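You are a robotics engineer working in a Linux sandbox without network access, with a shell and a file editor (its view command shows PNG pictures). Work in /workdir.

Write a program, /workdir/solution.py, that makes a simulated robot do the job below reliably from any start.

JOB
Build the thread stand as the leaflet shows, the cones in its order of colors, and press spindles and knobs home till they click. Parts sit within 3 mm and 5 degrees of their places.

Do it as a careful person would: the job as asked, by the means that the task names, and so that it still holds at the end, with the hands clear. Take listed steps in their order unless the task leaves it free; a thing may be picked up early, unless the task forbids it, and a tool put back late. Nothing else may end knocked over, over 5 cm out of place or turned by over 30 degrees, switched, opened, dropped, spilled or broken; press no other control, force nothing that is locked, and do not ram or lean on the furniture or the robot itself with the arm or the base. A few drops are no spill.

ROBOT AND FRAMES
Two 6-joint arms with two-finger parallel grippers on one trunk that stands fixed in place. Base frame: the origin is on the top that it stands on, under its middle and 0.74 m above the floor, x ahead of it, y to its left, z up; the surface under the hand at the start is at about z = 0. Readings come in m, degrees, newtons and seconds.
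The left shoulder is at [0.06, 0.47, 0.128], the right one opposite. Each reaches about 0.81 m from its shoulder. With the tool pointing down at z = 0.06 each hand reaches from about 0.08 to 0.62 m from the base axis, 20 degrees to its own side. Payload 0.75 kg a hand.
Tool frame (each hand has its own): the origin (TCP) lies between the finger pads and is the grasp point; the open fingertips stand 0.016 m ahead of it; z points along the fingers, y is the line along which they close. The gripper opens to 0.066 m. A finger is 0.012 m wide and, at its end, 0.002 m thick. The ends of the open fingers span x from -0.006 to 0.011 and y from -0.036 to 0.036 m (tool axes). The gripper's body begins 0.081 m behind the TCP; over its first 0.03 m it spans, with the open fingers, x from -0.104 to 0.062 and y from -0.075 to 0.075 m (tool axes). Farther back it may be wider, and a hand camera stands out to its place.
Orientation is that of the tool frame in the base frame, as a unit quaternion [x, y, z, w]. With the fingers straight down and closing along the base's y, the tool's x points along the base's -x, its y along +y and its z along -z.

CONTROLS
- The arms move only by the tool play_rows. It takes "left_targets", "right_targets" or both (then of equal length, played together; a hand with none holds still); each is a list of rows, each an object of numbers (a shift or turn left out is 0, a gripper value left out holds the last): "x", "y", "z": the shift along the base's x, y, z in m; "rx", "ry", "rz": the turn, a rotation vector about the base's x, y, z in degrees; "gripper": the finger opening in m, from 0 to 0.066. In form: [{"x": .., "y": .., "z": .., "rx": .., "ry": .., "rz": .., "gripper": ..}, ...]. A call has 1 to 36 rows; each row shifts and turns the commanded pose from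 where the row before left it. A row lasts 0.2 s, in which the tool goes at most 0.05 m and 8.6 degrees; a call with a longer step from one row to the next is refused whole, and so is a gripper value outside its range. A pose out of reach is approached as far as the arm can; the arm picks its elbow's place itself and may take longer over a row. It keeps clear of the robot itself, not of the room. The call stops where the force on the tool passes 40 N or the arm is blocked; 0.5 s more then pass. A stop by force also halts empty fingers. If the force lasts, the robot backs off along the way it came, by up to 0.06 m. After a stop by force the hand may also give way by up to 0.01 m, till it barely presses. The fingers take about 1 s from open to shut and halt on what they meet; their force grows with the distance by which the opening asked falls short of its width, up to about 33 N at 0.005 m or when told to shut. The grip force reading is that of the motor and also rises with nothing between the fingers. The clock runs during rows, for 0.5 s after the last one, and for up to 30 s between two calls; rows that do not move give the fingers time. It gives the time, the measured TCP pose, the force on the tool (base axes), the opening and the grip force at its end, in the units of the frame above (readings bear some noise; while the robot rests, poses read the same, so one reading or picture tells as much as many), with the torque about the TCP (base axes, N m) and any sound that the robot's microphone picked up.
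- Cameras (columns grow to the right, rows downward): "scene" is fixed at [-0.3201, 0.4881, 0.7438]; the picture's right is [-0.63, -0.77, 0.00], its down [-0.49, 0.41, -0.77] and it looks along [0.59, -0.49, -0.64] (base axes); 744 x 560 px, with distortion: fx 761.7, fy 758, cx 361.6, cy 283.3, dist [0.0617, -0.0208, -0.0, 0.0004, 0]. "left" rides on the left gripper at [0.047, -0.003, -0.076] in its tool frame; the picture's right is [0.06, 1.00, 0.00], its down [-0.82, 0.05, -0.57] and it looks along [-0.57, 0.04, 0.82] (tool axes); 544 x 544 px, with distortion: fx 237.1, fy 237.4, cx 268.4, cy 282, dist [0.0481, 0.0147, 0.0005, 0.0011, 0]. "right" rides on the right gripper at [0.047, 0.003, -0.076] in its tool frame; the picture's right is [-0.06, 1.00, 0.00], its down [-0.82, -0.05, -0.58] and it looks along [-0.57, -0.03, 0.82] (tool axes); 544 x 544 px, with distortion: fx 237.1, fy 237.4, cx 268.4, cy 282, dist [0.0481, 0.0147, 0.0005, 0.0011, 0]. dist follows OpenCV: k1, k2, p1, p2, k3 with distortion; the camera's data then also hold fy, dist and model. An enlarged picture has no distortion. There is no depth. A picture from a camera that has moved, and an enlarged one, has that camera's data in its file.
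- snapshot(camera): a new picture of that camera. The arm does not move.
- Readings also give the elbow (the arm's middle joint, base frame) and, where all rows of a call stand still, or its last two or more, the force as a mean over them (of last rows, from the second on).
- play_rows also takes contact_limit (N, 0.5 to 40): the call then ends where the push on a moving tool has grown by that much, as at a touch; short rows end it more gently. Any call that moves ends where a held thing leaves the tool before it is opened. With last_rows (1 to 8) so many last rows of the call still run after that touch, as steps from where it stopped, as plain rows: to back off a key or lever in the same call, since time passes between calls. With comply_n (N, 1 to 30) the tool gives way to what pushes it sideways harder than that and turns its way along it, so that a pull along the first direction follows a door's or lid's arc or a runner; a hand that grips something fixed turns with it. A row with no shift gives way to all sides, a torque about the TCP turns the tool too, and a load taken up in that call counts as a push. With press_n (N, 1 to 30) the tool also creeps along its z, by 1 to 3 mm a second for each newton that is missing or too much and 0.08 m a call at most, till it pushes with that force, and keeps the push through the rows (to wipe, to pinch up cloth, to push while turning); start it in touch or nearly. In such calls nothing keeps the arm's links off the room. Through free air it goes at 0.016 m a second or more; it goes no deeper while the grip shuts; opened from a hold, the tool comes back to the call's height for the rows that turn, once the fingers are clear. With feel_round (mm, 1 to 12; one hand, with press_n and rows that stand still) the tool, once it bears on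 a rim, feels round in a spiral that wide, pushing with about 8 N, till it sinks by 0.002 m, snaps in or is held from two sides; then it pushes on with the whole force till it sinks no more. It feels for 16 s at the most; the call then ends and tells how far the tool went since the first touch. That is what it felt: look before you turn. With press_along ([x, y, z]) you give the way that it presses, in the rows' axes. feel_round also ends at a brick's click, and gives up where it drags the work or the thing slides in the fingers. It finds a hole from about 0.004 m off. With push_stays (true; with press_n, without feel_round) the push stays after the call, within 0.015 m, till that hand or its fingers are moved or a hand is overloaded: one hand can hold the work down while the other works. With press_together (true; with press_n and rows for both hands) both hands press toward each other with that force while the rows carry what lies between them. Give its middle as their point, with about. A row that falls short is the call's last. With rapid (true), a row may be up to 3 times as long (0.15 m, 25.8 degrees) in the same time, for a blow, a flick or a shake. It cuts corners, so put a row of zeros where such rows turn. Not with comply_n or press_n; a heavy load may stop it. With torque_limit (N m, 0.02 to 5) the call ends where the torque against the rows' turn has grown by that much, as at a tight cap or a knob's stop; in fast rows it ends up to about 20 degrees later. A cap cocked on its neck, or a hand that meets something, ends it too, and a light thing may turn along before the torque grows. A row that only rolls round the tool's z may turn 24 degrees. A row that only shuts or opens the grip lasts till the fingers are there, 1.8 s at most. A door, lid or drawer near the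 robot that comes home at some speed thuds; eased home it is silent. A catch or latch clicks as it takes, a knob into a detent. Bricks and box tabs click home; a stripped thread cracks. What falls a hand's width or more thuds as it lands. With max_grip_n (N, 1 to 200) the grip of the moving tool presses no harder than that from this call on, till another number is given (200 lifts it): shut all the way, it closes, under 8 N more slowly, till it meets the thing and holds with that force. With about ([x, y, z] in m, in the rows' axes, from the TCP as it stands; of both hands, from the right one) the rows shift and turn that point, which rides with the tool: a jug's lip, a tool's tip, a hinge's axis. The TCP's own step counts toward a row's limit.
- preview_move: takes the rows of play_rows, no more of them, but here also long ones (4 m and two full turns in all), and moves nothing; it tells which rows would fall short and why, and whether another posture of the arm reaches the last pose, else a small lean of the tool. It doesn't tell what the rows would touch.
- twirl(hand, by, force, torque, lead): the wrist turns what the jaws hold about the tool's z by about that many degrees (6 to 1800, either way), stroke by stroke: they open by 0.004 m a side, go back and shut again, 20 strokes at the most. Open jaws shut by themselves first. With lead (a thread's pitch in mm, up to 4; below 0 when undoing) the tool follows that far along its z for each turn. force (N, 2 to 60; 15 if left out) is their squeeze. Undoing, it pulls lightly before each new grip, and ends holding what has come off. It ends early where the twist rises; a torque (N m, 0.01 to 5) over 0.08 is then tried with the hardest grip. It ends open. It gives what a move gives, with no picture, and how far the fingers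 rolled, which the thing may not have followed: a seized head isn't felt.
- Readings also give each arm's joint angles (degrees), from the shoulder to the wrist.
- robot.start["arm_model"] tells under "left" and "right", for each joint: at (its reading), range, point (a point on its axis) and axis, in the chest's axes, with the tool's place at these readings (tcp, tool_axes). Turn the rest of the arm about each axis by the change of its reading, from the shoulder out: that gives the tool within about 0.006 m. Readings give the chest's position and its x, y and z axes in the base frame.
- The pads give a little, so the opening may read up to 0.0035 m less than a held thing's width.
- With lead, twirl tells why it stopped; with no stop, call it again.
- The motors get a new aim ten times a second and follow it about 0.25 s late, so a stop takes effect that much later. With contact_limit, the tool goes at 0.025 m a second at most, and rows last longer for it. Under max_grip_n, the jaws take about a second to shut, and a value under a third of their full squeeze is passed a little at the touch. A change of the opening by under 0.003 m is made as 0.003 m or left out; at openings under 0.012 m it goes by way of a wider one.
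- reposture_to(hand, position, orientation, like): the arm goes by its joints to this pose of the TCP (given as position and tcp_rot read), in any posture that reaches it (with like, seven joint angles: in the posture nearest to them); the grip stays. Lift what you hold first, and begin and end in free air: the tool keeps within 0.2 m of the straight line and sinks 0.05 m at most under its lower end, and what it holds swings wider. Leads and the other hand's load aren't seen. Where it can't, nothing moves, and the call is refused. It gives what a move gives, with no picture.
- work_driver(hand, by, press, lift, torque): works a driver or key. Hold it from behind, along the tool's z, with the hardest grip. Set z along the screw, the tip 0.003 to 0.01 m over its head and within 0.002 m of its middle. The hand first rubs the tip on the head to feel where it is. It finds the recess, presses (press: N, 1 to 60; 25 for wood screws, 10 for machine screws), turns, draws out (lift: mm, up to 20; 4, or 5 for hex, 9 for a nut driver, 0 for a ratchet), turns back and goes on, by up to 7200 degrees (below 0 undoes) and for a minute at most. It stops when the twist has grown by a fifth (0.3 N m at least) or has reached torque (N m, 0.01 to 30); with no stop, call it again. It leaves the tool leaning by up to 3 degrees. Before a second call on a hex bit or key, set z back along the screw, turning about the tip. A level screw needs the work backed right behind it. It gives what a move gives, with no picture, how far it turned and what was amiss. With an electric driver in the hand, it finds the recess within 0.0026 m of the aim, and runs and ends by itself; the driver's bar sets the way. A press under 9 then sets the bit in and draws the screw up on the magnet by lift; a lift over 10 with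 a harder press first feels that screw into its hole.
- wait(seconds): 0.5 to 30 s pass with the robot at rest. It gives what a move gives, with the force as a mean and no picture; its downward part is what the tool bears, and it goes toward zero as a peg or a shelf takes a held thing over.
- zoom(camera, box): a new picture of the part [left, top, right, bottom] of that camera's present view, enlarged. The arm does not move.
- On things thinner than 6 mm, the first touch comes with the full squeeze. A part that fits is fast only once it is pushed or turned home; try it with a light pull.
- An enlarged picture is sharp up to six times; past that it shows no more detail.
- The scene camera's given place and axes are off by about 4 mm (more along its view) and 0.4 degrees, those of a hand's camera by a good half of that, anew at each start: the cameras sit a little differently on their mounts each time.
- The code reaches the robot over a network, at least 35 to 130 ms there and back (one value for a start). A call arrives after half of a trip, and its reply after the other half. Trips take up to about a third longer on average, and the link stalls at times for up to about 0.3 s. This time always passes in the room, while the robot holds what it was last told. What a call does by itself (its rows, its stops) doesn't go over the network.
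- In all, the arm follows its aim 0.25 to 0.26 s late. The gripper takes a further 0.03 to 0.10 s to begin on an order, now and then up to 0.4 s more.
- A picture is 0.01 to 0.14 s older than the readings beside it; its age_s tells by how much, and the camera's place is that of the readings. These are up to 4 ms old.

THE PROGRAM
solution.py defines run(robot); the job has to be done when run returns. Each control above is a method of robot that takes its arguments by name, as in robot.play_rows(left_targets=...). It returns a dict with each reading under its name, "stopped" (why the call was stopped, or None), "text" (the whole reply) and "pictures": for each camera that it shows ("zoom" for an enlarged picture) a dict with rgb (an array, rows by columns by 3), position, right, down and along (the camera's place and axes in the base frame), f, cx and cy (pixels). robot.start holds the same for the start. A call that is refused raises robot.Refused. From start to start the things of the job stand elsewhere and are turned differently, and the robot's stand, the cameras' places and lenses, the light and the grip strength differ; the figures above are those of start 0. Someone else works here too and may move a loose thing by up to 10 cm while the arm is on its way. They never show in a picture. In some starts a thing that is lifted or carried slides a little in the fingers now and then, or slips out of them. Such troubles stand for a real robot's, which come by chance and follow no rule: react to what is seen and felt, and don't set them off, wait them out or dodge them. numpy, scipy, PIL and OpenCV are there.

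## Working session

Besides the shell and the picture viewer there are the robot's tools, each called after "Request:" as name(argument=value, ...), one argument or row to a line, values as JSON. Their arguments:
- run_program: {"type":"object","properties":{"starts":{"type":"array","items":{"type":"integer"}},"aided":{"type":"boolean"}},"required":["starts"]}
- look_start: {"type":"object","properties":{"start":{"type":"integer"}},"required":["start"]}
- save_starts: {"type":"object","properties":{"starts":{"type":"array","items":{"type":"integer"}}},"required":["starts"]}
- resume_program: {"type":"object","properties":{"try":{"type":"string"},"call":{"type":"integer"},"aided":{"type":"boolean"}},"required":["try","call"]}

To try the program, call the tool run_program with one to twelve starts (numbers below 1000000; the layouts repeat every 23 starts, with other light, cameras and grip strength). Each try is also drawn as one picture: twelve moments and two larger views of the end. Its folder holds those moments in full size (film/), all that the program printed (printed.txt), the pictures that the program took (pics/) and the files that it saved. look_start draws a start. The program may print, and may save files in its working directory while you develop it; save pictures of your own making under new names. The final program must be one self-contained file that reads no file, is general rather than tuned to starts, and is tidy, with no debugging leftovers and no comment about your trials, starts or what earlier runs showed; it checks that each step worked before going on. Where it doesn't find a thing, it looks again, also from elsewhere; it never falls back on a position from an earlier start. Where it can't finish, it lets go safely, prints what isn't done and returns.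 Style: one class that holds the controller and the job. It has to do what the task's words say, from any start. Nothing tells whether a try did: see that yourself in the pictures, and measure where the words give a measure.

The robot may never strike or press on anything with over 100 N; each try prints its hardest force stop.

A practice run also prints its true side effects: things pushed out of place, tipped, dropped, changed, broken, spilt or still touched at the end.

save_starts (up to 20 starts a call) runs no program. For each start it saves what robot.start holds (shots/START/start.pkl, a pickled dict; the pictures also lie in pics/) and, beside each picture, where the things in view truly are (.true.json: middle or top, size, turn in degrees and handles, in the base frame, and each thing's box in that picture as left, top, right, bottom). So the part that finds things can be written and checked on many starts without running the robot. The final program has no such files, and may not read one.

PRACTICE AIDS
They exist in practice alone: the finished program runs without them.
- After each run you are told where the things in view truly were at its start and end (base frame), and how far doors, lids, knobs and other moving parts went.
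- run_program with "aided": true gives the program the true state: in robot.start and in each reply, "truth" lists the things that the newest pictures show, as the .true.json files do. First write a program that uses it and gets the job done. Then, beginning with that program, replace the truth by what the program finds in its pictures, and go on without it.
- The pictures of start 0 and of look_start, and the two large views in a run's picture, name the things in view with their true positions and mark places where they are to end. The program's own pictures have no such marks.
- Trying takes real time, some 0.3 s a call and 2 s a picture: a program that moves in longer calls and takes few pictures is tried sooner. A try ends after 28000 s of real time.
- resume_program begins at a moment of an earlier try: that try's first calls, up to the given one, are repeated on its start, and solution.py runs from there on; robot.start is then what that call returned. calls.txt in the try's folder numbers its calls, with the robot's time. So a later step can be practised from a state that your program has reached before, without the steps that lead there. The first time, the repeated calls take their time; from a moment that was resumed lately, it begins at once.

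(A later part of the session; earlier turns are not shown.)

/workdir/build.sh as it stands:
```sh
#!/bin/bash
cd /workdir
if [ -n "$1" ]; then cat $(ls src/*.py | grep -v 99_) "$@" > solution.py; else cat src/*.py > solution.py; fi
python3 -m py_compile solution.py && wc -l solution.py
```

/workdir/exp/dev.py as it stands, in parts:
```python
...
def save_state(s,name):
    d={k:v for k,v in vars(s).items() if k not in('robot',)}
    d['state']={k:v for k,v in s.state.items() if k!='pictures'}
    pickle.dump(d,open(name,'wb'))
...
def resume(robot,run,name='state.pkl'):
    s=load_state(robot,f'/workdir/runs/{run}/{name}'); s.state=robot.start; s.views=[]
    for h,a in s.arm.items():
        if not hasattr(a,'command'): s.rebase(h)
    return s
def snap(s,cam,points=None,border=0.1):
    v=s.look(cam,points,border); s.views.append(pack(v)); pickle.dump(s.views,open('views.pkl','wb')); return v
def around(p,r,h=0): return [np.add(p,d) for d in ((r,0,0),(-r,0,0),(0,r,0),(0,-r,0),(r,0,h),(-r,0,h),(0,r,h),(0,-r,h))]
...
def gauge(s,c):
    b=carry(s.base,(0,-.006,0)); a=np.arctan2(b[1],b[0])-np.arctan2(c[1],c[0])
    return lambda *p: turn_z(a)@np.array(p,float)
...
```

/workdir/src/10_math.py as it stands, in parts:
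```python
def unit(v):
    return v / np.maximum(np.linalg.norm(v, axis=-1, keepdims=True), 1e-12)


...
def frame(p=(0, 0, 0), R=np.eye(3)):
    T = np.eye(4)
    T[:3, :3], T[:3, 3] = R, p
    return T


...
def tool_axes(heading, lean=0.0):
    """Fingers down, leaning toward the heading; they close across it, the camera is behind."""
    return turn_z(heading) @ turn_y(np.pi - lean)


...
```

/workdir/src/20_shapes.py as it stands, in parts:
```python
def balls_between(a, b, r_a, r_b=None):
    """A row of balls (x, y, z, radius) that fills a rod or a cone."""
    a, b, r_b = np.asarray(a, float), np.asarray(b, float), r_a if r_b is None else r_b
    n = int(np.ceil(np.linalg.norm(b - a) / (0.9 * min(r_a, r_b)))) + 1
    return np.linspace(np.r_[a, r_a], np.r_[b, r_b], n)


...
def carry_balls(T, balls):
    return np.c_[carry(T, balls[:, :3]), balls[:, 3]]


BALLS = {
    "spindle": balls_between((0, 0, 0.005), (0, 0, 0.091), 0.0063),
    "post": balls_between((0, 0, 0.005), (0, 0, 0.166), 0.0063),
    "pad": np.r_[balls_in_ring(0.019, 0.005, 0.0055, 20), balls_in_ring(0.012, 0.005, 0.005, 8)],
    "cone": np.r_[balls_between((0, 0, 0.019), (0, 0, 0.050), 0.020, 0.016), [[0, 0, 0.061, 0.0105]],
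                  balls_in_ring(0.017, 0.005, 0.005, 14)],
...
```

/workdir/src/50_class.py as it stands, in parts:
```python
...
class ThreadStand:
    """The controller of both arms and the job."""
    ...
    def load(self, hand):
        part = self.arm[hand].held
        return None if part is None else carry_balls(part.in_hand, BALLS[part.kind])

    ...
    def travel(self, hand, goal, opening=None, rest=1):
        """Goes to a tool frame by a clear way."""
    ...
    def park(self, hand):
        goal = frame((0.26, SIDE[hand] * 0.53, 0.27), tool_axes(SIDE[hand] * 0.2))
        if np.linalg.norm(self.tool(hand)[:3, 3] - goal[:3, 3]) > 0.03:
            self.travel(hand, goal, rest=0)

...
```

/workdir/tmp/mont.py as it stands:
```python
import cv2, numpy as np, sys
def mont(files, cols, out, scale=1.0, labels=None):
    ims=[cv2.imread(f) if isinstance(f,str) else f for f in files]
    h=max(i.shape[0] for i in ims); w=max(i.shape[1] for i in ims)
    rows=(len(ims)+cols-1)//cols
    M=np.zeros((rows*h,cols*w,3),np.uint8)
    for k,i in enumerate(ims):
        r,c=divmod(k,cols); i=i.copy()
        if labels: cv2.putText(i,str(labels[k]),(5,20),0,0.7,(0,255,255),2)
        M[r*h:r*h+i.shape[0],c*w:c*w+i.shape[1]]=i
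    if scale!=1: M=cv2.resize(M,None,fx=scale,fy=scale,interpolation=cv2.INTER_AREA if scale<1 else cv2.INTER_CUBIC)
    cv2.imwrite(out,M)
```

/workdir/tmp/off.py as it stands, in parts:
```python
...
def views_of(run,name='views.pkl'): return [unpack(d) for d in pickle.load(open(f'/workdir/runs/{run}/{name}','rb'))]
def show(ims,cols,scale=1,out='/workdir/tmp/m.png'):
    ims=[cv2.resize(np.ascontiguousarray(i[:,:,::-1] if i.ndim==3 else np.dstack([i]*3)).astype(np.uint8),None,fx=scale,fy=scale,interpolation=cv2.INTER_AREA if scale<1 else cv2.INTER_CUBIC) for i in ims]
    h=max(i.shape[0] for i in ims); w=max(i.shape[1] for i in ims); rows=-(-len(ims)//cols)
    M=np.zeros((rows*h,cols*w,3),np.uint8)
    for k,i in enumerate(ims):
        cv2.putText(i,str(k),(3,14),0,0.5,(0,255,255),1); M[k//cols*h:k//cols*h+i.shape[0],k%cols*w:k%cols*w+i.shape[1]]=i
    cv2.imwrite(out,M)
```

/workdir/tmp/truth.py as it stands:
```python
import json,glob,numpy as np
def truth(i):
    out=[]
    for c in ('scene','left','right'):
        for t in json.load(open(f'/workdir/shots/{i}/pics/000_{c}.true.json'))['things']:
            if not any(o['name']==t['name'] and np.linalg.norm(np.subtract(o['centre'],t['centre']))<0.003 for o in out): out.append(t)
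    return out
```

Request:
run_program(
  starts=[12,13,14,15,16,17,18,19,20,21,22],
)

```text
start 12: the program ran to its end; ended at 134 s after 76 calls; force stops 0; side effects: none; picture: runs/027_start12/film.png
truly, at the start (base frame, m): thread stand base middle [0.265, -0.003, 0.011], turned -91.0 degrees; felt pad middle [0.375, -0.146, 0.005], turned 152.0 degrees; embroidery cone middle [0.391, -0.049, 0.035], turned -3.0 degrees; felt pad middle [0.443, -0.356, 0.005], turned -109.0 degrees; embroidery cone middle [0.02, 0.134, 0.035], turned 65.0 degrees; felt pad middle [0.324, -0.443, 0.005], turned -127.0 degrees; embroidery cone middle [0.287, -0.238, 0.035], turned -127.0 degrees; felt pad middle [0.242, -0.375, 0.005], turned -83.0 degrees; embroidery cone middle [0.38, 0.243, 0.035], turned -19.0 degrees; thread guide bar middle [0.465, 0.064, 0.017], turned -89.0 degrees; guide post middle [0.304, 0.326, 0.091], turned -92.0 degrees; guide post middle [0.301, 0.236, 0.091], turned -92.0 degrees; spindle middle [0.26, 0.327, 0.053], turned -92.0 degrees; spindle middle [0.259, 0.282, 0.053], turned -92.0 degrees; spindle middle [0.257, 0.237, 0.053], turned -92.0 degrees; spindle middle [0.303, 0.281, 0.053], turned -92.0 degrees
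truly, at the end (base frame, m): thread stand base middle [0.265, -0.003, 0.011], turned -91.0 degrees; felt pad middle [0.375, -0.146, 0.005], turned 152.0 degrees; embroidery cone middle [0.391, -0.049, 0.035], turned -3.0 degrees; felt pad middle [0.443, -0.356, 0.005], turned -109.0 degrees; embroidery cone middle [0.02, 0.134, 0.035], turned 65.0 degrees; felt pad middle [0.324, -0.443, 0.005], turned -127.0 degrees; embroidery cone middle [0.287, -0.238, 0.035], turned -127.0 degrees; felt pad middle [0.242, -0.375, 0.005], turned -83.0 degrees; embroidery cone middle [0.38, 0.243, 0.035], turned -19.0 degrees; thread guide bar middle [0.465, 0.064, 0.017], turned -89.0 degrees; guide post middle [0.304, 0.326, 0.091], turned -92.0 degrees; guide post middle [0.301, 0.236, 0.091], turned -92.0 degrees; spindle middle [0.26, 0.327, 0.053], turned -92.0 degrees; spindle middle [0.259, 0.282, 0.053], turned -92.0 degrees; spindle middle [0.257, 0.237, 0.053], turned -92.0 degrees; spindle middle [0.303, 0.281, 0.053], turned -92.0 degrees
rms [0.77 1.03 0.98 1.02 1.11 0.63] max 3.1 24 t 100.5

start 13: the program ran to its end; ended at 138 s after 76 calls; force stops 0; side effects: none; picture: runs/027_start13/film.png
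truly, at the start (base frame, m): thread stand base middle [0.239, 0.01, 0.011], turned -71.0 degrees; felt pad middle [0.184, -0.307, 0.005], turned -99.0 degrees; embroidery cone middle [0.156, -0.213, 0.035], turned -40.0 degrees; felt pad middle [0.416, -0.378, 0.005], turned -169.0 degrees; embroidery cone middle [0.129, 0.246, 0.035], turned 100.0 degrees; felt pad middle [0.276, -0.369, 0.005], turned -13.0 degrees; embroidery cone middle [0.455, -0.206, 0.035], turned -40.0 degrees; felt pad middle [0.313, -0.231, 0.005], turned -161.0 degrees; embroidery cone middle [0.383, 0.178, 0.035], turned 167.0 degrees; thread guide bar middle [0.463, 0.03, 0.017], turned -96.0 degrees; guide post middle [0.292, 0.378, 0.091], turned -78.0 degrees; guide post middle [0.312, 0.29, 0.091], turned -78.0 degrees; spindle middle [0.249, 0.369, 0.053], turned -78.0 degrees; spindle middle [0.259, 0.325, 0.053], turned -78.0 degrees; spindle middle [0.269, 0.281, 0.053], turned -78.0 degrees; spindle middle [0.302, 0.334, 0.053], turned -78.0 degrees
truly, at the end (base frame, m): thread stand base middle [0.239, 0.01, 0.011], turned -71.0 degrees; felt pad middle [0.184, -0.307, 0.005], turned -99.0 degrees; embroidery cone middle [0.156, -0.213, 0.035], turned -40.0 degrees; felt pad middle [0.416, -0.378, 0.005], turned -169.0 degrees; embroidery cone middle [0.129, 0.246, 0.035], turned 100.0 degrees; felt pad middle [0.276, -0.369, 0.005], turned -13.0 degrees; embroidery cone middle [0.455, -0.206, 0.035], turned -40.0 degrees; felt pad middle [0.313, -0.231, 0.005], turned -161.0 degrees; embroidery cone middle [0.383, 0.178, 0.035], turned 167.0 degrees; thread guide bar middle [0.463, 0.03, 0.017], turned -96.0 degrees; guide post middle [0.292, 0.378, 0.091], turned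 -78.0 degrees; guide post middle [0.312, 0.29, 0.091], turned -78.0 degrees; spindle middle [0.249, 0.369, 0.053], turned -78.0 degrees; spindle middle [0.259, 0.325, 0.053], turned -78.0 degrees; spindle middle [0.269, 0.281, 0.053], turned -78.0 degrees; spindle middle [0.302, 0.334, 0.053], turned -78.0 degrees
rms [1.19 1.08 1.32 1.21 1.19 0.77] max 3.5 24 t 102.5

start 14: the program ran to its end; ended at 132 s after 76 calls; force stops 0; side effects: none; picture: runs/027_start14/film.png
truly, at the start (base frame, m): thread stand base middle [0.233, 0.083, 0.011], turned -91.0 degrees; felt pad middle [0.231, -0.324, 0.005], turned -5.0 degrees; embroidery cone middle [0.106, -0.116, 0.035], turned 159.0 degrees; felt pad middle [0.28, -0.24, 0.005], turned -56.0 degrees; embroidery cone middle [0.376, 0.289, 0.035], turned -169.0 degrees; felt pad middle [0.318, -0.16, 0.005], turned 99.0 degrees; embroidery cone middle [0.442, -0.272, 0.035], turned -68.0 degrees; felt pad middle [0.017, -0.148, 0.005], turned -160.0 degrees; embroidery cone middle [0.351, 0.106, 0.035], turned -174.0 degrees; thread guide bar middle [0.437, 0.038, 0.017], turned -88.0 degrees; guide post middle [0.27, 0.43, 0.091], turned -93.0 degrees; guide post middle [0.265, 0.34, 0.091], turned -93.0 degrees; spindle middle [0.226, 0.433, 0.053], turned -93.0 degrees; spindle middle [0.224, 0.388, 0.053], turned -93.0 degrees; spindle middle [0.221, 0.343, 0.053], turned -93.0 degrees; spindle middle [0.268, 0.385, 0.053], turned -93.0 degrees
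truly, at the end (base frame, m): thread stand base middle [0.233, 0.083, 0.011], turned -91.0 degrees; felt pad middle [0.231, -0.324, 0.005], turned -5.0 degrees; embroidery cone middle [0.106, -0.116, 0.035], turned 159.0 degrees; felt pad middle [0.28, -0.24, 0.005], turned -56.0 degrees; embroidery cone middle [0.376, 0.289, 0.035], turned -169.0 degrees; felt pad middle [0.318, -0.16, 0.005], turned 99.0 degrees; embroidery cone middle [0.442, -0.272, 0.035], turned -68.0 degrees; felt pad middle [0.017, -0.148, 0.005], turned -160.0 degrees; embroidery cone middle [0.351, 0.106, 0.035], turned -174.0 degrees; thread guide bar middle [0.437, 0.038, 0.017], turned -88.0 degrees; guide post middle [0.27, 0.43, 0.091], turned -93.0 degrees; guide post middle [0.265, 0.34, 0.091], turned -93.0 degrees; spindle middle [0.226, 0.433, 0.053], turned -93.0 degrees; spindle middle [0.224, 0.388, 0.053], turned -93.0 degrees; spindle middle [0.221, 0.343, 0.053], turned -93.0 degrees; spindle middle [0.268, 0.385, 0.053], turned -93.0 degrees
rms [0.89 0.92 0.75 1.02 0.6  0.71] max 2.4 24 t 98.0

start 15: the program ran to its end; ended at 131 s after 76 calls; force stops 0; side effects: none; picture: runs/027_start15/film.png
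truly, at the start (base frame, m): thread stand base middle [0.265, 0.002, 0.011], turned -89.0 degrees; felt pad middle [0.152, -0.108, 0.005], turned -59.0 degrees; embroidery cone middle [0.228, -0.298, 0.035], turned -3.0 degrees; felt pad middle [0.439, -0.246, 0.005], turned 112.0 degrees; embroidery cone middle [0.366, 0.18, 0.035], turned 130.0 degrees; felt pad middle [0.391, -0.167, 0.005], turned 111.0 degrees; embroidery cone middle [0.367, 0.059, 0.035], turned 154.0 degrees; felt pad middle [0.376, -0.339, 0.005], turned 23.0 degrees; embroidery cone middle [0.286, 0.333, 0.035], turned -82.0 degrees; thread guide bar middle [0.459, -0.038, 0.017], turned -87.0 degrees; guide post middle [0.182, 0.355, 0.091], turned -69.0 degrees; guide post middle [0.214, 0.271, 0.091], turned -69.0 degrees; spindle middle [0.14, 0.339, 0.053], turned -69.0 degrees; spindle middle [0.157, 0.297, 0.053], turned -69.0 degrees; spindle middle [0.173, 0.255, 0.053], turned -69.0 degrees; spindle middle [0.198, 0.313, 0.053], turned -69.0 degrees
truly, at the end (base frame, m): thread stand base middle [0.265, 0.002, 0.011], turned -89.0 degrees; felt pad middle [0.152, -0.108, 0.005], turned -59.0 degrees; embroidery cone middle [0.228, -0.298, 0.035], turned -3.0 degrees; felt pad middle [0.439, -0.246, 0.005], turned 112.0 degrees; embroidery cone middle [0.366, 0.18, 0.035], turned 130.0 degrees; felt pad middle [0.391, -0.167, 0.005], turned 111.0 degrees; embroidery cone middle [0.367, 0.059, 0.035], turned 154.0 degrees; felt pad middle [0.376, -0.339, 0.005], turned 23.0 degrees; embroidery cone middle [0.286, 0.333, 0.035], turned -82.0 degrees; thread guide bar middle [0.459, -0.038, 0.017], turned -87.0 degrees; guide post middle [0.182, 0.355, 0.091], turned -69.0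 degrees; guide post middle [0.214, 0.271, 0.091], turned -69.0 degrees; spindle middle [0.14, 0.339, 0.053], turned -69.0 degrees; spindle middle [0.157, 0.297, 0.053], turned -69.0 degrees; spindle middle [0.173, 0.255, 0.053], turned -69.0 degrees; spindle middle [0.198, 0.313, 0.053], turned -69.0 degrees
rms [1.39 0.85 0.73 2.61 1.59 1.11] max 7.5 24 t 97.5

start 16: the program ran to its end; ended at 135 s after 76 calls; force stops 0; side effects: none; picture: runs/027_start16/film.png
truly, at the start (base frame, m): thread stand base middle [0.271, 0.08, 0.011], turned 91.0 degrees; felt pad middle [0.48, -0.178, 0.005], turned -32.0 degrees; embroidery cone middle [0.391, 0.043, 0.035], turned -100.0 degrees; felt pad middle [0.09, -0.265, 0.005], turned 85.0 degrees; embroidery cone middle [0.369, 0.183, 0.035], turned -121.0 degrees; felt pad middle [0.35, -0.293, 0.005], turned -153.0 degrees; embroidery cone middle [0.337, -0.129, 0.035], turned -1.0 degrees; felt pad middle [0.264, -0.157, 0.005], turned 22.0 degrees; embroidery cone middle [0.044, 0.196, 0.035], turned -24.0 degrees; thread guide bar middle [0.453, 0.03, 0.017], turned -90.0 degrees; guide post middle [0.323, 0.381, 0.091], turned -107.0 degrees; guide post middle [0.297, 0.295, 0.091], turned -107.0 degrees; spindle middle [0.281, 0.394, 0.053], turned -107.0 degrees; spindle middle [0.268, 0.351, 0.053], turned -107.0 degrees; spindle middle [0.255, 0.308, 0.053], turned -107.0 degrees; spindle middle [0.31, 0.338, 0.053], turned -107.0 degrees
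truly, at the end (base frame, m): thread stand base middle [0.271, 0.08, 0.011], turned 91.0 degrees; felt pad middle [0.48, -0.178, 0.005], turned -32.0 degrees; embroidery cone middle [0.391, 0.043, 0.035], turned -100.0 degrees; felt pad middle [0.09, -0.265, 0.005], turned 85.0 degrees; embroidery cone middle [0.369, 0.183, 0.035], turned -121.0 degrees; felt pad middle [0.35, -0.293, 0.005], turned -153.0 degrees; embroidery cone middle [0.337, -0.129, 0.035], turned -1.0 degrees; felt pad middle [0.264, -0.157, 0.005], turned 22.0 degrees; embroidery cone middle [0.044, 0.196, 0.035], turned -24.0 degrees; thread guide bar middle [0.453, 0.03, 0.017], turned -90.0 degrees; guide post middle [0.323, 0.381, 0.091], turned -107.0 degrees; guide post middle [0.297, 0.295, 0.091], turned -107.0 degrees; spindle middle [0.281, 0.394, 0.053], turned -107.0 degrees; spindle middle [0.268, 0.351, 0.053], turned -107.0 degrees; spindle middle [0.255, 0.308, 0.053], turned -107.0 degrees; spindle middle [0.31, 0.338, 0.053], turned -107.0 degrees
rms [60.48  0.71  0.79  0.87  0.68  0.82] max 296.3 24 t 100.3

start 17: the program ran to its end; ended at 135 s after 76 calls; force stops 0; side effects: none; picture: runs/027_start17/film.png
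truly, at the start (base frame, m): thread stand base middle [0.275, 0.015, 0.011], turned 90.0 degrees; felt pad middle [0.392, -0.265, 0.005], turned -91.0 degrees; embroidery cone middle [0.417, 0.26, 0.035], turned -44.0 degrees; felt pad middle [0.155, -0.309, 0.005], turned 56.0 degrees; embroidery cone middle [0.306, 0.336, 0.035], turned -85.0 degrees; felt pad middle [0.296, -0.282, 0.005], turned 55.0 degrees; embroidery cone middle [0.37, -0.121, 0.035], turned 135.0 degrees; felt pad middle [0.31, -0.423, 0.005], turned -110.0 degrees; embroidery cone middle [0.405, 0.137, 0.035], turned 56.0 degrees; thread guide bar middle [0.465, 0.0, 0.017], turned -90.0 degrees; guide post middle [0.19, 0.354, 0.091], turned -95.0 degrees; guide post middle [0.183, 0.264, 0.091], turned -95.0 degrees; spindle middle [0.146, 0.357, 0.053], turned -95.0 degrees; spindle middle [0.143, 0.312, 0.053], turned -95.0 degrees; spindle middle [0.139, 0.268, 0.053], turned -95.0 degrees; spindle middle [0.187, 0.309, 0.053], turned -95.0 degrees
truly, at the end (base frame, m): thread stand base middle [0.275, 0.015, 0.011], turned 90.0 degrees; felt pad middle [0.392, -0.265, 0.005], turned -91.0 degrees; embroidery cone middle [0.417, 0.26, 0.035], turned -44.0 degrees; embroidery cone middle [0.306, 0.336, 0.035], turned -85.0 degrees; felt pad middle [0.296, -0.282, 0.005], turned 55.0 degrees; embroidery cone middle [0.37, -0.121, 0.035], turned 135.0 degrees; felt pad middle [0.31, -0.423, 0.005], turned -110.0 degrees; embroidery cone middle [0.405, 0.137, 0.035], turned 56.0 degrees; thread guide bar middle [0.465, 0.0, 0.017], turned -90.0 degrees; guide post middle [0.19, 0.354, 0.091], turned -95.0 degrees; guide post middle [0.183, 0.264, 0.091], turned -95.0 degrees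; spindle middle [0.146, 0.357, 0.053], turned -95.0 degrees; spindle middle [0.143, 0.312, 0.053], turned -95.0 degrees; spindle middle [0.139, 0.268, 0.053], turned -95.0 degrees; spindle middle [0.187, 0.309, 0.053], turned -95.0 degrees; post knob middle [0.09, -0.259, 0.01], turned -81.0 degrees
rms [1.05 0.96 1.01 2.44 1.34 0.83] max 6.5 24 t 100.9

start 18: the program ran to its end; ended at 134 s after 76 calls; force stops 0; side effects: none; picture: runs/027_start18/film.png
truly, at the start (base frame, m): thread stand base middle [0.224, -0.05, 0.011], turned -90.0 degrees; felt pad middle [0.195, -0.418, 0.005], turned 65.0 degrees; embroidery cone middle [0.035, 0.125, 0.035], turned 122.0 degrees; felt pad middle [0.199, -0.264, 0.005], turned -16.0 degrees; embroidery cone middle [0.411, 0.137, 0.035], turned -62.0 degrees; felt pad middle [0.393, -0.44, 0.005], turned -98.0 degrees; embroidery cone middle [0.047, -0.112, 0.035], turned 5.0 degrees; felt pad middle [0.336, -0.344, 0.005], turned 90.0 degrees; embroidery cone middle [0.306, -0.131, 0.035], turned 177.0 degrees; thread guide bar middle [0.408, -0.098, 0.017], turned -94.0 degrees; guide post middle [0.233, 0.334, 0.091], turned -101.0 degrees; guide post middle [0.216, 0.245, 0.091], turned -101.0 degrees; spindle middle [0.19, 0.342, 0.053], turned -101.0 degrees; spindle middle [0.181, 0.298, 0.053], turned -101.0 degrees; spindle middle [0.173, 0.254, 0.053], turned -101.0 degrees; spindle middle [0.225, 0.29, 0.053], turned -101.0 degrees
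truly, at the end (base frame, m): thread stand base middle [0.224, -0.05, 0.011], turned -90.0 degrees; felt pad middle [0.195, -0.418, 0.005], turned 65.0 degrees; embroidery cone middle [0.035, 0.125, 0.035], turned 122.0 degrees; felt pad middle [0.199, -0.264, 0.005], turned -16.0 degrees; embroidery cone middle [0.411, 0.137, 0.035], turned -62.0 degrees; felt pad middle [0.393, -0.44, 0.005], turned -98.0 degrees; embroidery cone middle [0.047, -0.112, 0.035], turned 5.0 degrees; felt pad middle [0.336, -0.344, 0.005], turned 90.0 degrees; embroidery cone middle [0.306, -0.131, 0.035], turned 177.0 degrees; thread guide bar middle [0.408, -0.098, 0.017], turned -94.0 degrees; guide post middle [0.233, 0.334, 0.091], turned -101.0 degrees; guide post middle [0.216, 0.245, 0.091], turned -101.0 degrees; spindle middle [0.19, 0.342, 0.053], turned -101.0 degrees; spindle middle [0.181, 0.298, 0.053], turned -101.0 degrees; spindle middle [0.173, 0.254, 0.053], turned -101.0 degrees; spindle middle [0.225, 0.29, 0.053], turned -101.0 degrees
rms [0.98 0.97 0.85 1.11 0.89 0.65] max 2.7 24 t 99.8

start 19: the program ran to its end; ended at 139 s after 76 calls; force stops 0; side effects: none; picture: runs/027_start19/film.png
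truly, at the start (base frame, m): thread stand base middle [0.131, 0.05, 0.011], turned 89.0 degrees; felt pad middle [0.076, -0.258, 0.005], turned 23.0 degrees; embroidery cone middle [0.28, 0.19, 0.035], turned 12.0 degrees; felt pad middle [0.349, -0.12, 0.005], turned -83.0 degrees; embroidery cone middle [0.352, 0.325, 0.035], turned -163.0 degrees; felt pad middle [0.195, -0.225, 0.005], turned -80.0 degrees; embroidery cone middle [0.274, -0.272, 0.035], turned -155.0 degrees; felt pad middle [0.436, -0.283, 0.005], turned -10.0 degrees; embroidery cone middle [0.292, -0.027, 0.035], turned -112.0 degrees; thread guide bar middle [0.4, 0.086, 0.017], turned -92.0 degrees; guide post middle [0.274, 0.428, 0.091], turned -105.0 degrees; guide post middle [0.251, 0.341, 0.091], turned -105.0 degrees; spindle middle [0.232, 0.439, 0.053], turned -105.0 degrees; spindle middle [0.22, 0.396, 0.053], turned -105.0 degrees; spindle middle [0.208, 0.352, 0.053], turned -105.0 degrees; spindle middle [0.263, 0.384, 0.053], turned -105.0 degrees
truly, at the end (base frame, m): thread stand base middle [0.131, 0.05, 0.011], turned 89.0 degrees; felt pad middle [0.076, -0.258, 0.005], turned 23.0 degrees; embroidery cone middle [0.28, 0.19, 0.035], turned 12.0 degrees; felt pad middle [0.349, -0.12, 0.005], turned -83.0 degrees; embroidery cone middle [0.352, 0.325, 0.035], turned -163.0 degrees; felt pad middle [0.195, -0.225, 0.005], turned -80.0 degrees; embroidery cone middle [0.274, -0.272, 0.035], turned -155.0 degrees; felt pad middle [0.436, -0.283, 0.005], turned -10.0 degrees; embroidery cone middle [0.292, -0.027, 0.035], turned -112.0 degrees; thread guide bar middle [0.4, 0.086, 0.017], turned -92.0 degrees; guide post middle [0.274, 0.428, 0.091], turned -105.0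 degrees; guide post middle [0.251, 0.341, 0.091], turned -105.0 degrees; spindle middle [0.232, 0.439, 0.053], turned -105.0 degrees; spindle middle [0.22, 0.396, 0.053], turned -105.0 degrees; spindle middle [0.208, 0.352, 0.053], turned -105.0 degrees; spindle middle [0.263, 0.384, 0.053], turned -105.0 degrees
rms [1.02 1.1  0.67 0.79 0.46 0.56] max 3.6 22 t 102.9

start 20: the program ran to its end; ended at 134 s after 76 calls; force stops 0; side effects: none; picture: runs/027_start20/film.png
truly, at the start (base frame, m): thread stand base middle [0.143, 0.034, 0.011], turned -85.0 degrees; felt pad middle [0.363, -0.32, 0.005], turned 82.0 degrees; embroidery cone middle [0.28, -0.055, 0.035], turned -143.0 degrees; felt pad middle [0.064, -0.322, 0.005], turned 175.0 degrees; embroidery cone middle [0.261, 0.106, 0.035], turned -113.0 degrees; felt pad middle [0.254, -0.174, 0.005], turned -172.0 degrees; embroidery cone middle [0.364, -0.126, 0.035], turned -123.0 degrees; felt pad middle [0.272, -0.332, 0.005], turned 115.0 degrees; embroidery cone middle [0.338, 0.133, 0.035], turned 179.0 degrees; thread guide bar middle [0.434, -0.076, 0.017], turned -91.0 degrees; guide post middle [0.302, 0.334, 0.091], turned -104.0 degrees; guide post middle [0.281, 0.247, 0.091], turned -104.0 degrees; spindle middle [0.259, 0.345, 0.053], turned -104.0 degrees; spindle middle [0.249, 0.301, 0.053], turned -104.0 degrees; spindle middle [0.238, 0.257, 0.053], turned -104.0 degrees; spindle middle [0.291, 0.291, 0.053], turned -104.0 degrees
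truly, at the end (base frame, m): thread stand base middle [0.143, 0.034, 0.011], turned -85.0 degrees; felt pad middle [0.363, -0.32, 0.005], turned 82.0 degrees; embroidery cone middle [0.28, -0.055, 0.035], turned -143.0 degrees; embroidery cone middle [0.261, 0.106, 0.035], turned -113.0 degrees; felt pad middle [0.254, -0.174, 0.005], turned -172.0 degrees; embroidery cone middle [0.364, -0.126, 0.035], turned -123.0 degrees; felt pad middle [0.272, -0.332, 0.005], turned 115.0 degrees; embroidery cone middle [0.338, 0.133, 0.035], turned 179.0 degrees; thread guide bar middle [0.434, -0.076, 0.017], turned -91.0 degrees; guide post middle [0.302, 0.334, 0.091], turned -104.0 degrees; guide post middle [0.281, 0.247, 0.091], turned -104.0 degrees; spindle middle [0.259, 0.345, 0.053], turned -104.0 degrees; spindle middle [0.249, 0.301, 0.053], turned -104.0 degrees; spindle middle [0.238, 0.257, 0.053], turned -104.0 degrees; spindle middle [0.291, 0.291, 0.053], turned -104.0 degrees; post knob middle [0.33, -0.437, 0.01], turned 76.0 degrees
rms [0.71 0.78 0.83 0.81 0.6  0.55] max 2.2 24 t 99.9

start 21: the program ran to its end; ended at 137 s after 76 calls; force stops 0; side effects: none; picture: runs/027_start21/film.png
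truly, at the start (base frame, m): thread stand base middle [0.304, -0.022, 0.011], turned -90.0 degrees; felt pad middle [0.138, -0.24, 0.005], turned 99.0 degrees; embroidery cone middle [0.078, 0.112, 0.035], turned 91.0 degrees; felt pad middle [0.405, -0.148, 0.005], turned -4.0 degrees; embroidery cone middle [0.302, 0.203, 0.035], turned -27.0 degrees; felt pad middle [0.255, -0.286, 0.005], turned -98.0 degrees; embroidery cone middle [0.434, -0.232, 0.035], turned -170.0 degrees; felt pad middle [0.363, -0.324, 0.005], turned 89.0 degrees; embroidery cone middle [0.39, 0.254, 0.035], turned 143.0 degrees; thread guide bar middle [0.466, 0.035, 0.017], turned -89.0 degrees; guide post middle [0.253, 0.381, 0.091], turned -100.0 degrees; guide post middle [0.238, 0.292, 0.091], turned -100.0 degrees; spindle middle [0.21, 0.388, 0.053], turned -100.0 degrees; spindle middle [0.202, 0.343, 0.053], turned -100.0 degrees; spindle middle [0.195, 0.299, 0.053], turned -100.0 degrees; spindle middle [0.245, 0.336, 0.053], turned -100.0 degrees
truly, at the end (base frame, m): thread stand base middle [0.304, -0.022, 0.011], turned -90.0 degrees; felt pad middle [0.138, -0.24, 0.005], turned 99.0 degrees; embroidery cone middle [0.078, 0.112, 0.035], turned 91.0 degrees; felt pad middle [0.405, -0.148, 0.005], turned -4.0 degrees; embroidery cone middle [0.302, 0.203, 0.035], turned -27.0 degrees; felt pad middle [0.255, -0.286, 0.005], turned -98.0 degrees; embroidery cone middle [0.434, -0.232, 0.035], turned -170.0 degrees; felt pad middle [0.363, -0.324, 0.005], turned 89.0 degrees; embroidery cone middle [0.39, 0.254, 0.035], turned 143.0 degrees; thread guide bar middle [0.466, 0.035, 0.017], turned -89.0 degrees; guide post middle [0.253, 0.381, 0.091], turned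 -100.0 degrees; guide post middle [0.238, 0.292, 0.091], turned -100.0 degrees; spindle middle [0.21, 0.388, 0.053], turned -100.0 degrees; spindle middle [0.202, 0.343, 0.053], turned -100.0 degrees; spindle middle [0.195, 0.299, 0.053], turned -100.0 degrees; spindle middle [0.245, 0.336, 0.053], turned -100.0 degrees
rms [1.19 0.85 0.84 0.87 0.66 1.  ] max 2.8 24 t 102.5

start 22: the program ran to its end; ended at 138 s after 76 calls; force stops 0; side effects: none; picture: runs/027_start22/film.png
truly, at the start (base frame, m): thread stand base middle [0.196, 0.039, 0.011], turned 117.0 degrees; felt pad middle [0.286, -0.424, 0.005], turned 7.0 degrees; embroidery cone middle [0.379, 0.067, 0.035], turned 136.0 degrees; felt pad middle [0.129, -0.297, 0.005], turned 38.0 degrees; embroidery cone middle [0.406, 0.279, 0.035], turned 120.0 degrees; felt pad middle [0.297, -0.34, 0.005], turned -60.0 degrees; embroidery cone middle [0.094, -0.174, 0.035], turned 75.0 degrees; felt pad middle [0.426, -0.211, 0.005], turned -119.0 degrees; embroidery cone middle [0.122, 0.309, 0.035], turned -76.0 degrees; thread guide bar middle [0.454, 0.001, 0.017], turned -88.0 degrees; guide post middle [0.299, 0.354, 0.091], turned -73.0 degrees; guide post middle [0.326, 0.268, 0.091], turned -73.0 degrees; spindle middle [0.257, 0.34, 0.053], turned -73.0 degrees; spindle middle [0.27, 0.297, 0.053], turned -73.0 degrees; spindle middle [0.284, 0.254, 0.053], turned -73.0 degrees; spindle middle [0.312, 0.311, 0.053], turned -73.0 degrees
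truly, at the end (base frame, m): thread stand base middle [0.196, 0.039, 0.011], turned 117.0 degrees; felt pad middle [0.286, -0.424, 0.005], turned 7.0 degrees; embroidery cone middle [0.379, 0.067, 0.035], turned 136.0 degrees; felt pad middle [0.129, -0.297, 0.005], turned 38.0 degrees; embroidery cone middle [0.406, 0.279, 0.035], turned 120.0 degrees; felt pad middle [0.297, -0.34, 0.005], turned -60.0 degrees; embroidery cone middle [0.094, -0.174, 0.035], turned 75.0 degrees; felt pad middle [0.426, -0.211, 0.005], turned -119.0 degrees; embroidery cone middle [0.122, 0.309, 0.035], turned -76.0 degrees; thread guide bar middle [0.454, 0.001, 0.017], turned -88.0 degrees; guide post middle [0.299, 0.354, 0.091], turned -73.0 degrees; guide post middle [0.326, 0.268, 0.091], turned -73.0 degrees; spindle middle [0.257, 0.34, 0.053], turned -73.0 degrees; spindle middle [0.27, 0.297, 0.053], turned -73.0 degrees; spindle middle [0.284, 0.254, 0.053], turned -73.0 degrees; spindle middle [0.312, 0.311, 0.053], turned -73.0 degrees
rms [0.94 0.93 1.03 1.34 0.82 0.58] max 2.8 24 t 102.1
```

```bash
cd /workdir && ls runs/026_start0 runs/026_start0/pics | head -30; du -sh runs
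```

```text
runs/026_start0:
calls.txt
film
film.png
pics
printed.txt
solution.py
state.pkl
views.pkl

runs/026_start0/pics:
000_left.json
000_left.png
000_right.json
000_right.png
000_scene.json
000_scene.png
004_zoom.json
004_zoom.png
006_zoom.json
006_zoom.png
009_zoom.json
009_zoom.png
012_zoom.json
012_zoom.png
014_zoom.json
014_zoom.png
017_zoom.json
017_zoom.png
019_zoom.json
1.1G	runs
```

```bash
cd /workdir
cat >> tmp/off.py <<'E'
def RUN(i): return f"{'026' if i<12 else '027'}_start{i}"
def state_of(run,name='state.pkl'):
    s=ThreadStand.__new__(ThreadStand); vars(s).update(pickle.load(open(f'/workdir/runs/{run}/{name}','rb'))); return s
E
cat > tmp/a.py <<'E'
exec(open('/workdir/tmp/off.py').read())
show([views_of(RUN(i))[-1].rgb for i in range(23)],6,0.45)
E
python3 tmp/a.py
```

```text
(no output)
```

View /workdir/tmp/m.png

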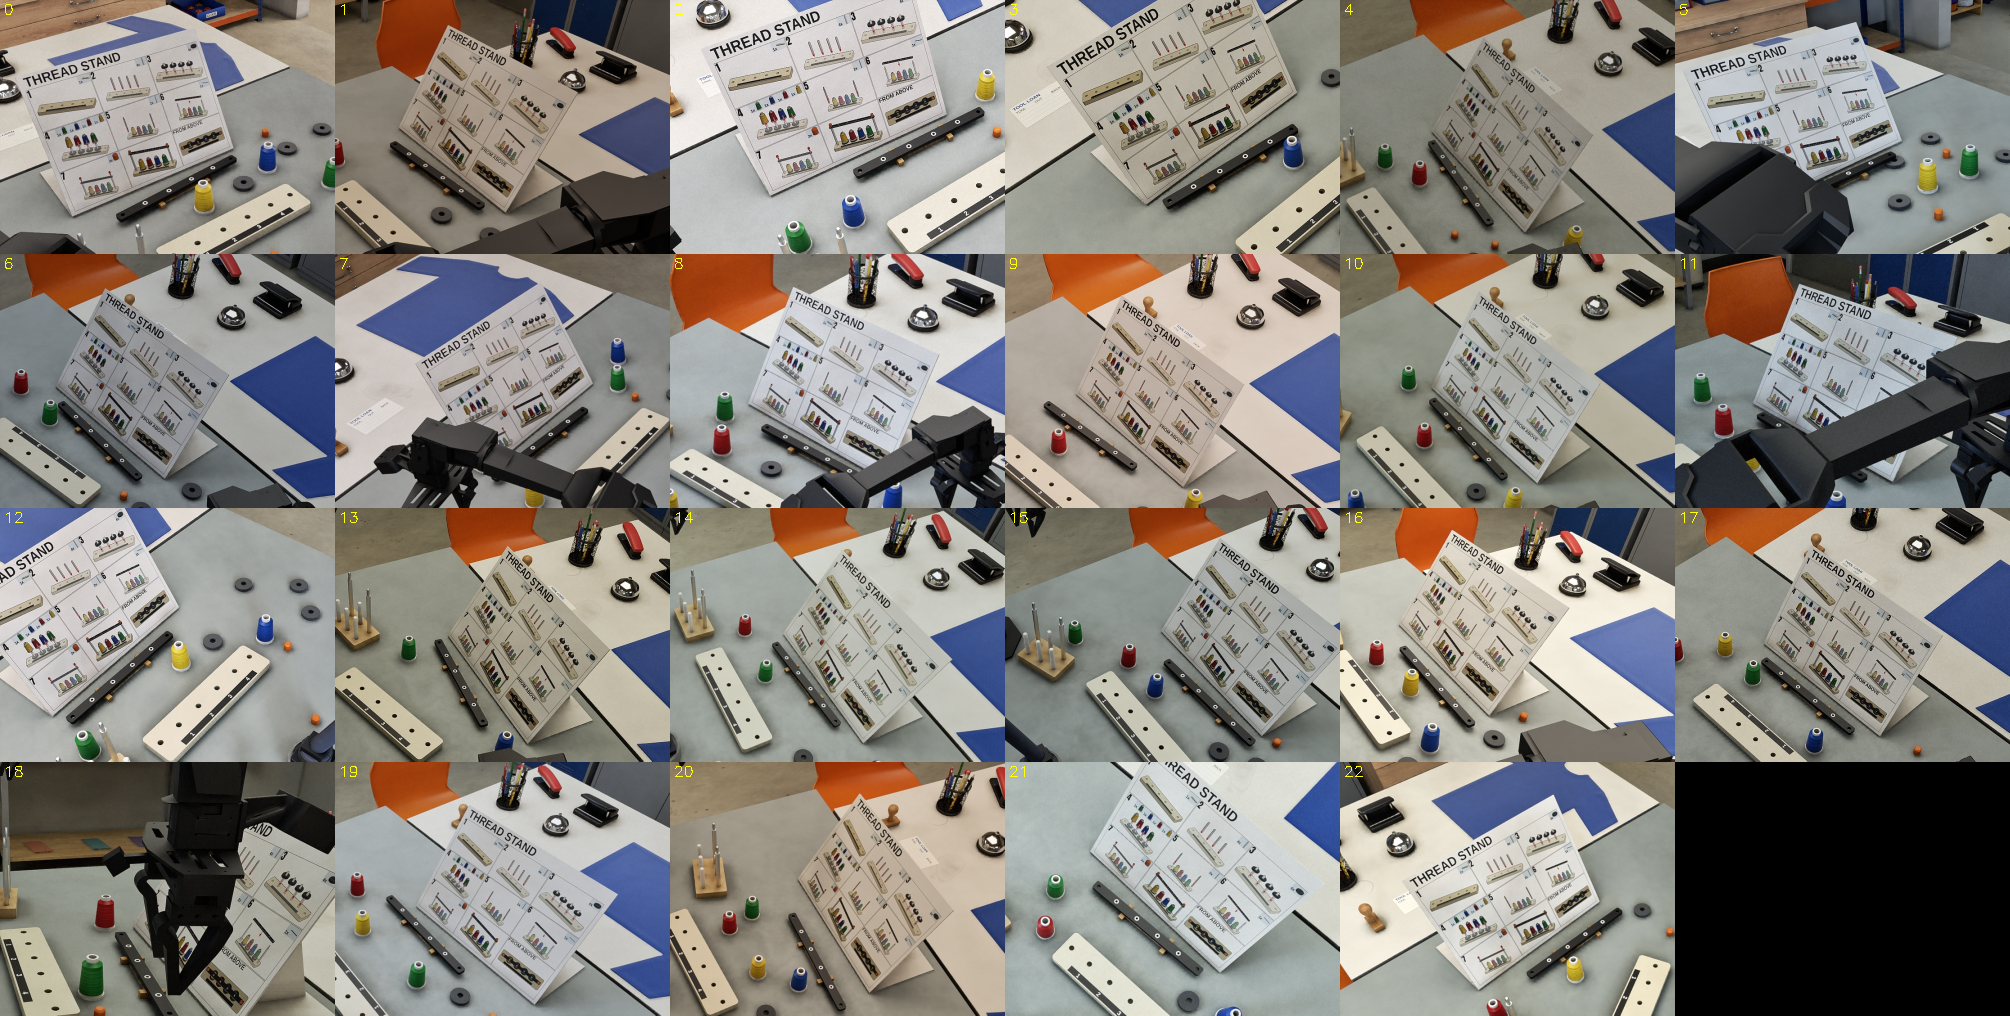

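```bash
cd /workdir && cat > tmp/a.py <<'E'
exec(open('/workdir/tmp/off.py').read())
vs=views_of('013_start0')
print(len(vs))
show([v.rgb for v in vs],4,0.9)
E
python3 tmp/a.py; cat exp/t3.py
```

```text
7
def run(robot):
    s=resume(robot,'012_start0')
    off=carry(s.base,(0,-.006,0))-(0.269,0.007,0.021); print(off*1e3)
    P=lambda *p: np.array(p)+off
    s.fixtures['rack']=balls_between(P(0.242,0.284,0.05),P(0.242,0.284,0.1),0.085)
    for p,r,h in ((P(0.418,-0.273,0),0.026,0.01),(P(0.255,-0.258,0),0.024,0.07),(P(0.499,-0.273,0),0.012,0.02),(P(0.449,-0.1,0.012),0.04,0.01)):
        s.travel('right',frame(p+(-0.02,0,h+0.07),tool_axes(0)),rest=2)
        snap(s,'right',around(p,r,h))
    s.park('right')
    s.travel('left',frame(P(0.24,0.28,0.24),tool_axes(np.radians(-27))),rest=2)
    snap(s,'left',around(P(0.242,0.284,0.02),0.07,0.1),0.05)
    snap(s,'left',around(P(0.281,0.314,0.14),0.01,0.036))
    del s.fixtures['rack']
    sp=P(0.222,0.293,0.101)
    R=tool_axes(np.radians(-27))
    s.glide('left',frame(sp+(0,0,0.15),R),0.1,opening=0.03)
    s.glide('left',frame(sp+(0,0,0.035),R),0.1,rest=2)
    snap(s,'left',around(sp,0.012,-0.08))
    save_state(s,'state.pkl')
    print(s.state.keys()); print(s.state['text'])
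```

View /workdir/tmp/m.png

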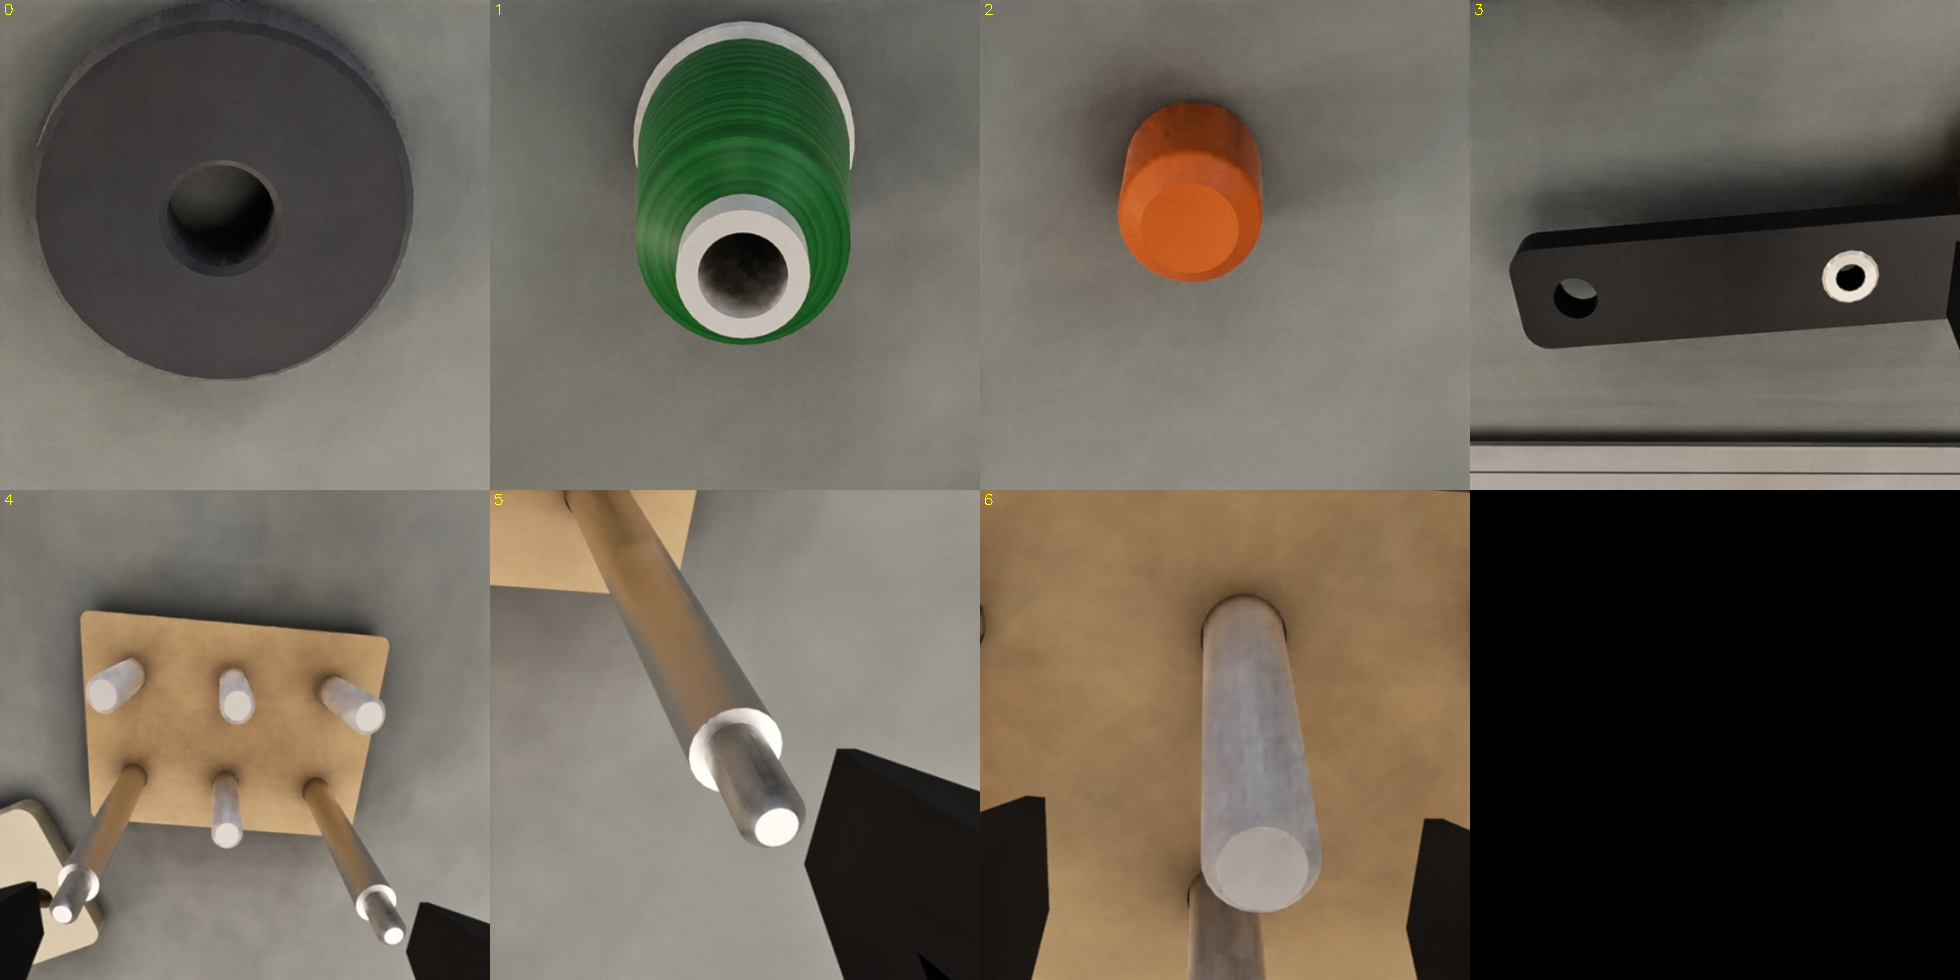

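```bash
cd /workdir && cat > exp/t3.py <<'E'
def run(robot):
    s=resume(robot,'026_start0')
    P=gauge(s,(0.269,0.007))
    s.fixtures['rack']=balls_between(P(0.242,0.284,0.05),P(0.242,0.284,0.1),0.085)
    s.fixtures['cones']=np.concatenate([carry_balls(frame(P(x,y,0)),BALLS['cone']) for x,y in ((.373,.015),(.104,.11),(.393,-.185),(.255,-.258))])
    def views(h,p,r,ht,ways,dist=0.17):
        for head,lean in ways:
            R=tool_axes(np.radians(head),np.radians(lean))
            m=s.arm[h].mount; sight=R@m[:3,:3]@unit(np.array([0,-0.35,1.]))
            T=frame(p+(0,0,ht/2)-sight*dist-R@m[:3,3],R)
            try: s.travel(h,T,rest=2)
            except Trouble as e: print(p,head,lean,e); continue
            snap(s,h,around(p,r,ht),0.15)
    views('right',P(0.418,-0.273,0),0.026,0.01,((0,-10),(20,30),(70,30)))
    views('right',P(0.255,-0.258,0),0.024,0.07,((0,-10),(80,40),(40,25)),0.19)
    views('right',P(0.499,-0.273,0),0.012,0.02,((0,0),(20,35),(70,30)))
    views('right',P(0.441,-0.115,0.012),0.03,0.01,((0,0),(80,20),(40,20)),0.2)
    s.park('right')
    views('left',P(0.449,0.023,0.0),0.09,0.02,((0,0),(-80,20),(-30,20)),0.25)
    views('left',P(0.242,0.284,0.0),0.09,0.02,((0,0),(-80,20),(-30,20)),0.33)
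    save_state(s,'state.pkl')
E
./build.sh exp/dev.py exp/t3.py
```

```text
818 solution.py
```

Request:
resume_program(
  try="026_start0",
  call=76,
)

```text
start 0: the program ran to its end; ended at 198 s after 35 calls; force stops 0; side effects: none; picture: runs/028_start0/film.png
truly, at the start (base frame, m): thread stand base middle [0.269, 0.007, 0.011], turned -92.0 degrees; felt pad middle [0.379, -0.1, 0.005], turned 95.0 degrees; embroidery cone middle [0.373, 0.015, 0.035], turned 2.0 degrees; felt pad middle [0.424, -0.404, 0.005], turned -24.0 degrees; embroidery cone middle [0.104, 0.11, 0.035], turned 20.0 degrees; felt pad middle [0.418, -0.273, 0.005], turned 145.0 degrees; embroidery cone middle [0.393, -0.185, 0.035], turned -100.0 degrees; felt pad middle [0.02, -0.132, 0.005], turned 139.0 degrees; embroidery cone middle [0.255, -0.258, 0.035], turned 167.0 degrees; thread guide bar middle [0.449, 0.023, 0.017], turned -87.0 degrees; guide post middle [0.281, 0.314, 0.091], turned -117.0 degrees; guide post middle [0.241, 0.233, 0.091], turned -117.0 degrees; spindle middle [0.242, 0.334, 0.053], turned -117.0 degrees; spindle middle [0.222, 0.293, 0.053], turned -117.0 degrees; spindle middle [0.202, 0.253, 0.053], turned -117.0 degrees; spindle middle [0.261, 0.274, 0.053], turned -117.0 degrees
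truly, at the end (base frame, m): thread stand base middle [0.269, 0.007, 0.011], turned -92.0 degrees; felt pad middle [0.379, -0.1, 0.005], turned 95.0 degrees; embroidery cone middle [0.373, 0.015, 0.035], turned 2.0 degrees; felt pad middle [0.424, -0.404, 0.005], turned -24.0 degrees; embroidery cone middle [0.104, 0.11, 0.035], turned 20.0 degrees; felt pad middle [0.418, -0.273, 0.005], turned 145.0 degrees; embroidery cone middle [0.317, -0.239, 0.035], turned -100.0 degrees; felt pad middle [0.02, -0.132, 0.005], turned 139.0 degrees; embroidery cone middle [0.255, -0.258, 0.035], turned 167.0 degrees; thread guide bar middle [0.449, 0.023, 0.017], turned -87.0 degrees; guide post middle [0.281, 0.314, 0.091], turned -117.0 degrees; guide post middle [0.241, 0.233, 0.091], turned -117.0 degrees; spindle middle [0.242, 0.334, 0.053], turned -117.0 degrees; spindle middle [0.222, 0.293, 0.053], turned -117.0 degrees; spindle middle [0.202, 0.253, 0.053], turned -117.0 degrees; spindle middle [0.261, 0.274, 0.053], turned -117.0 degrees
[0.45 0.01 0.  ] 0 0 no clear way for the left hand
```

```bash
cd /workdir && cat > tmp/a.py <<'E'
exec(open('/workdir/tmp/off.py').read())
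vs=views_of('028_start0')
print(len(vs))
show([v.rgb for v in vs],6,0.6)
E
python3 tmp/a.py; ls runs/028_start0/film; tail -40 runs/028_start0/calls.txt | cut -c1-150 | head -16
```

```text
17
00_0s.png
01_12s.png
02_30s.png
03_46s.png
04_62s.png
05_81s.png
06_97s.png
07_118s.png
08_135s.png
09_154s.png
10_185s.png
11_198s.png
72 131.7 s play_rows
73 131.8 s zoom
74 135.5 s play_rows
75 135.6 s zoom
76 135.7 s zoom
77 139.2 s play_rows
78 139.2 s zoom
79 142.1 s play_rows
80 142.2 s zoom
81 145.3 s play_rows
82 145.4 s zoom
83 149.2 s play_rows
84 149.3 s zoom
85 153.6 s play_rows
86 153.7 s zoom
87 156.8 s play_rows
```

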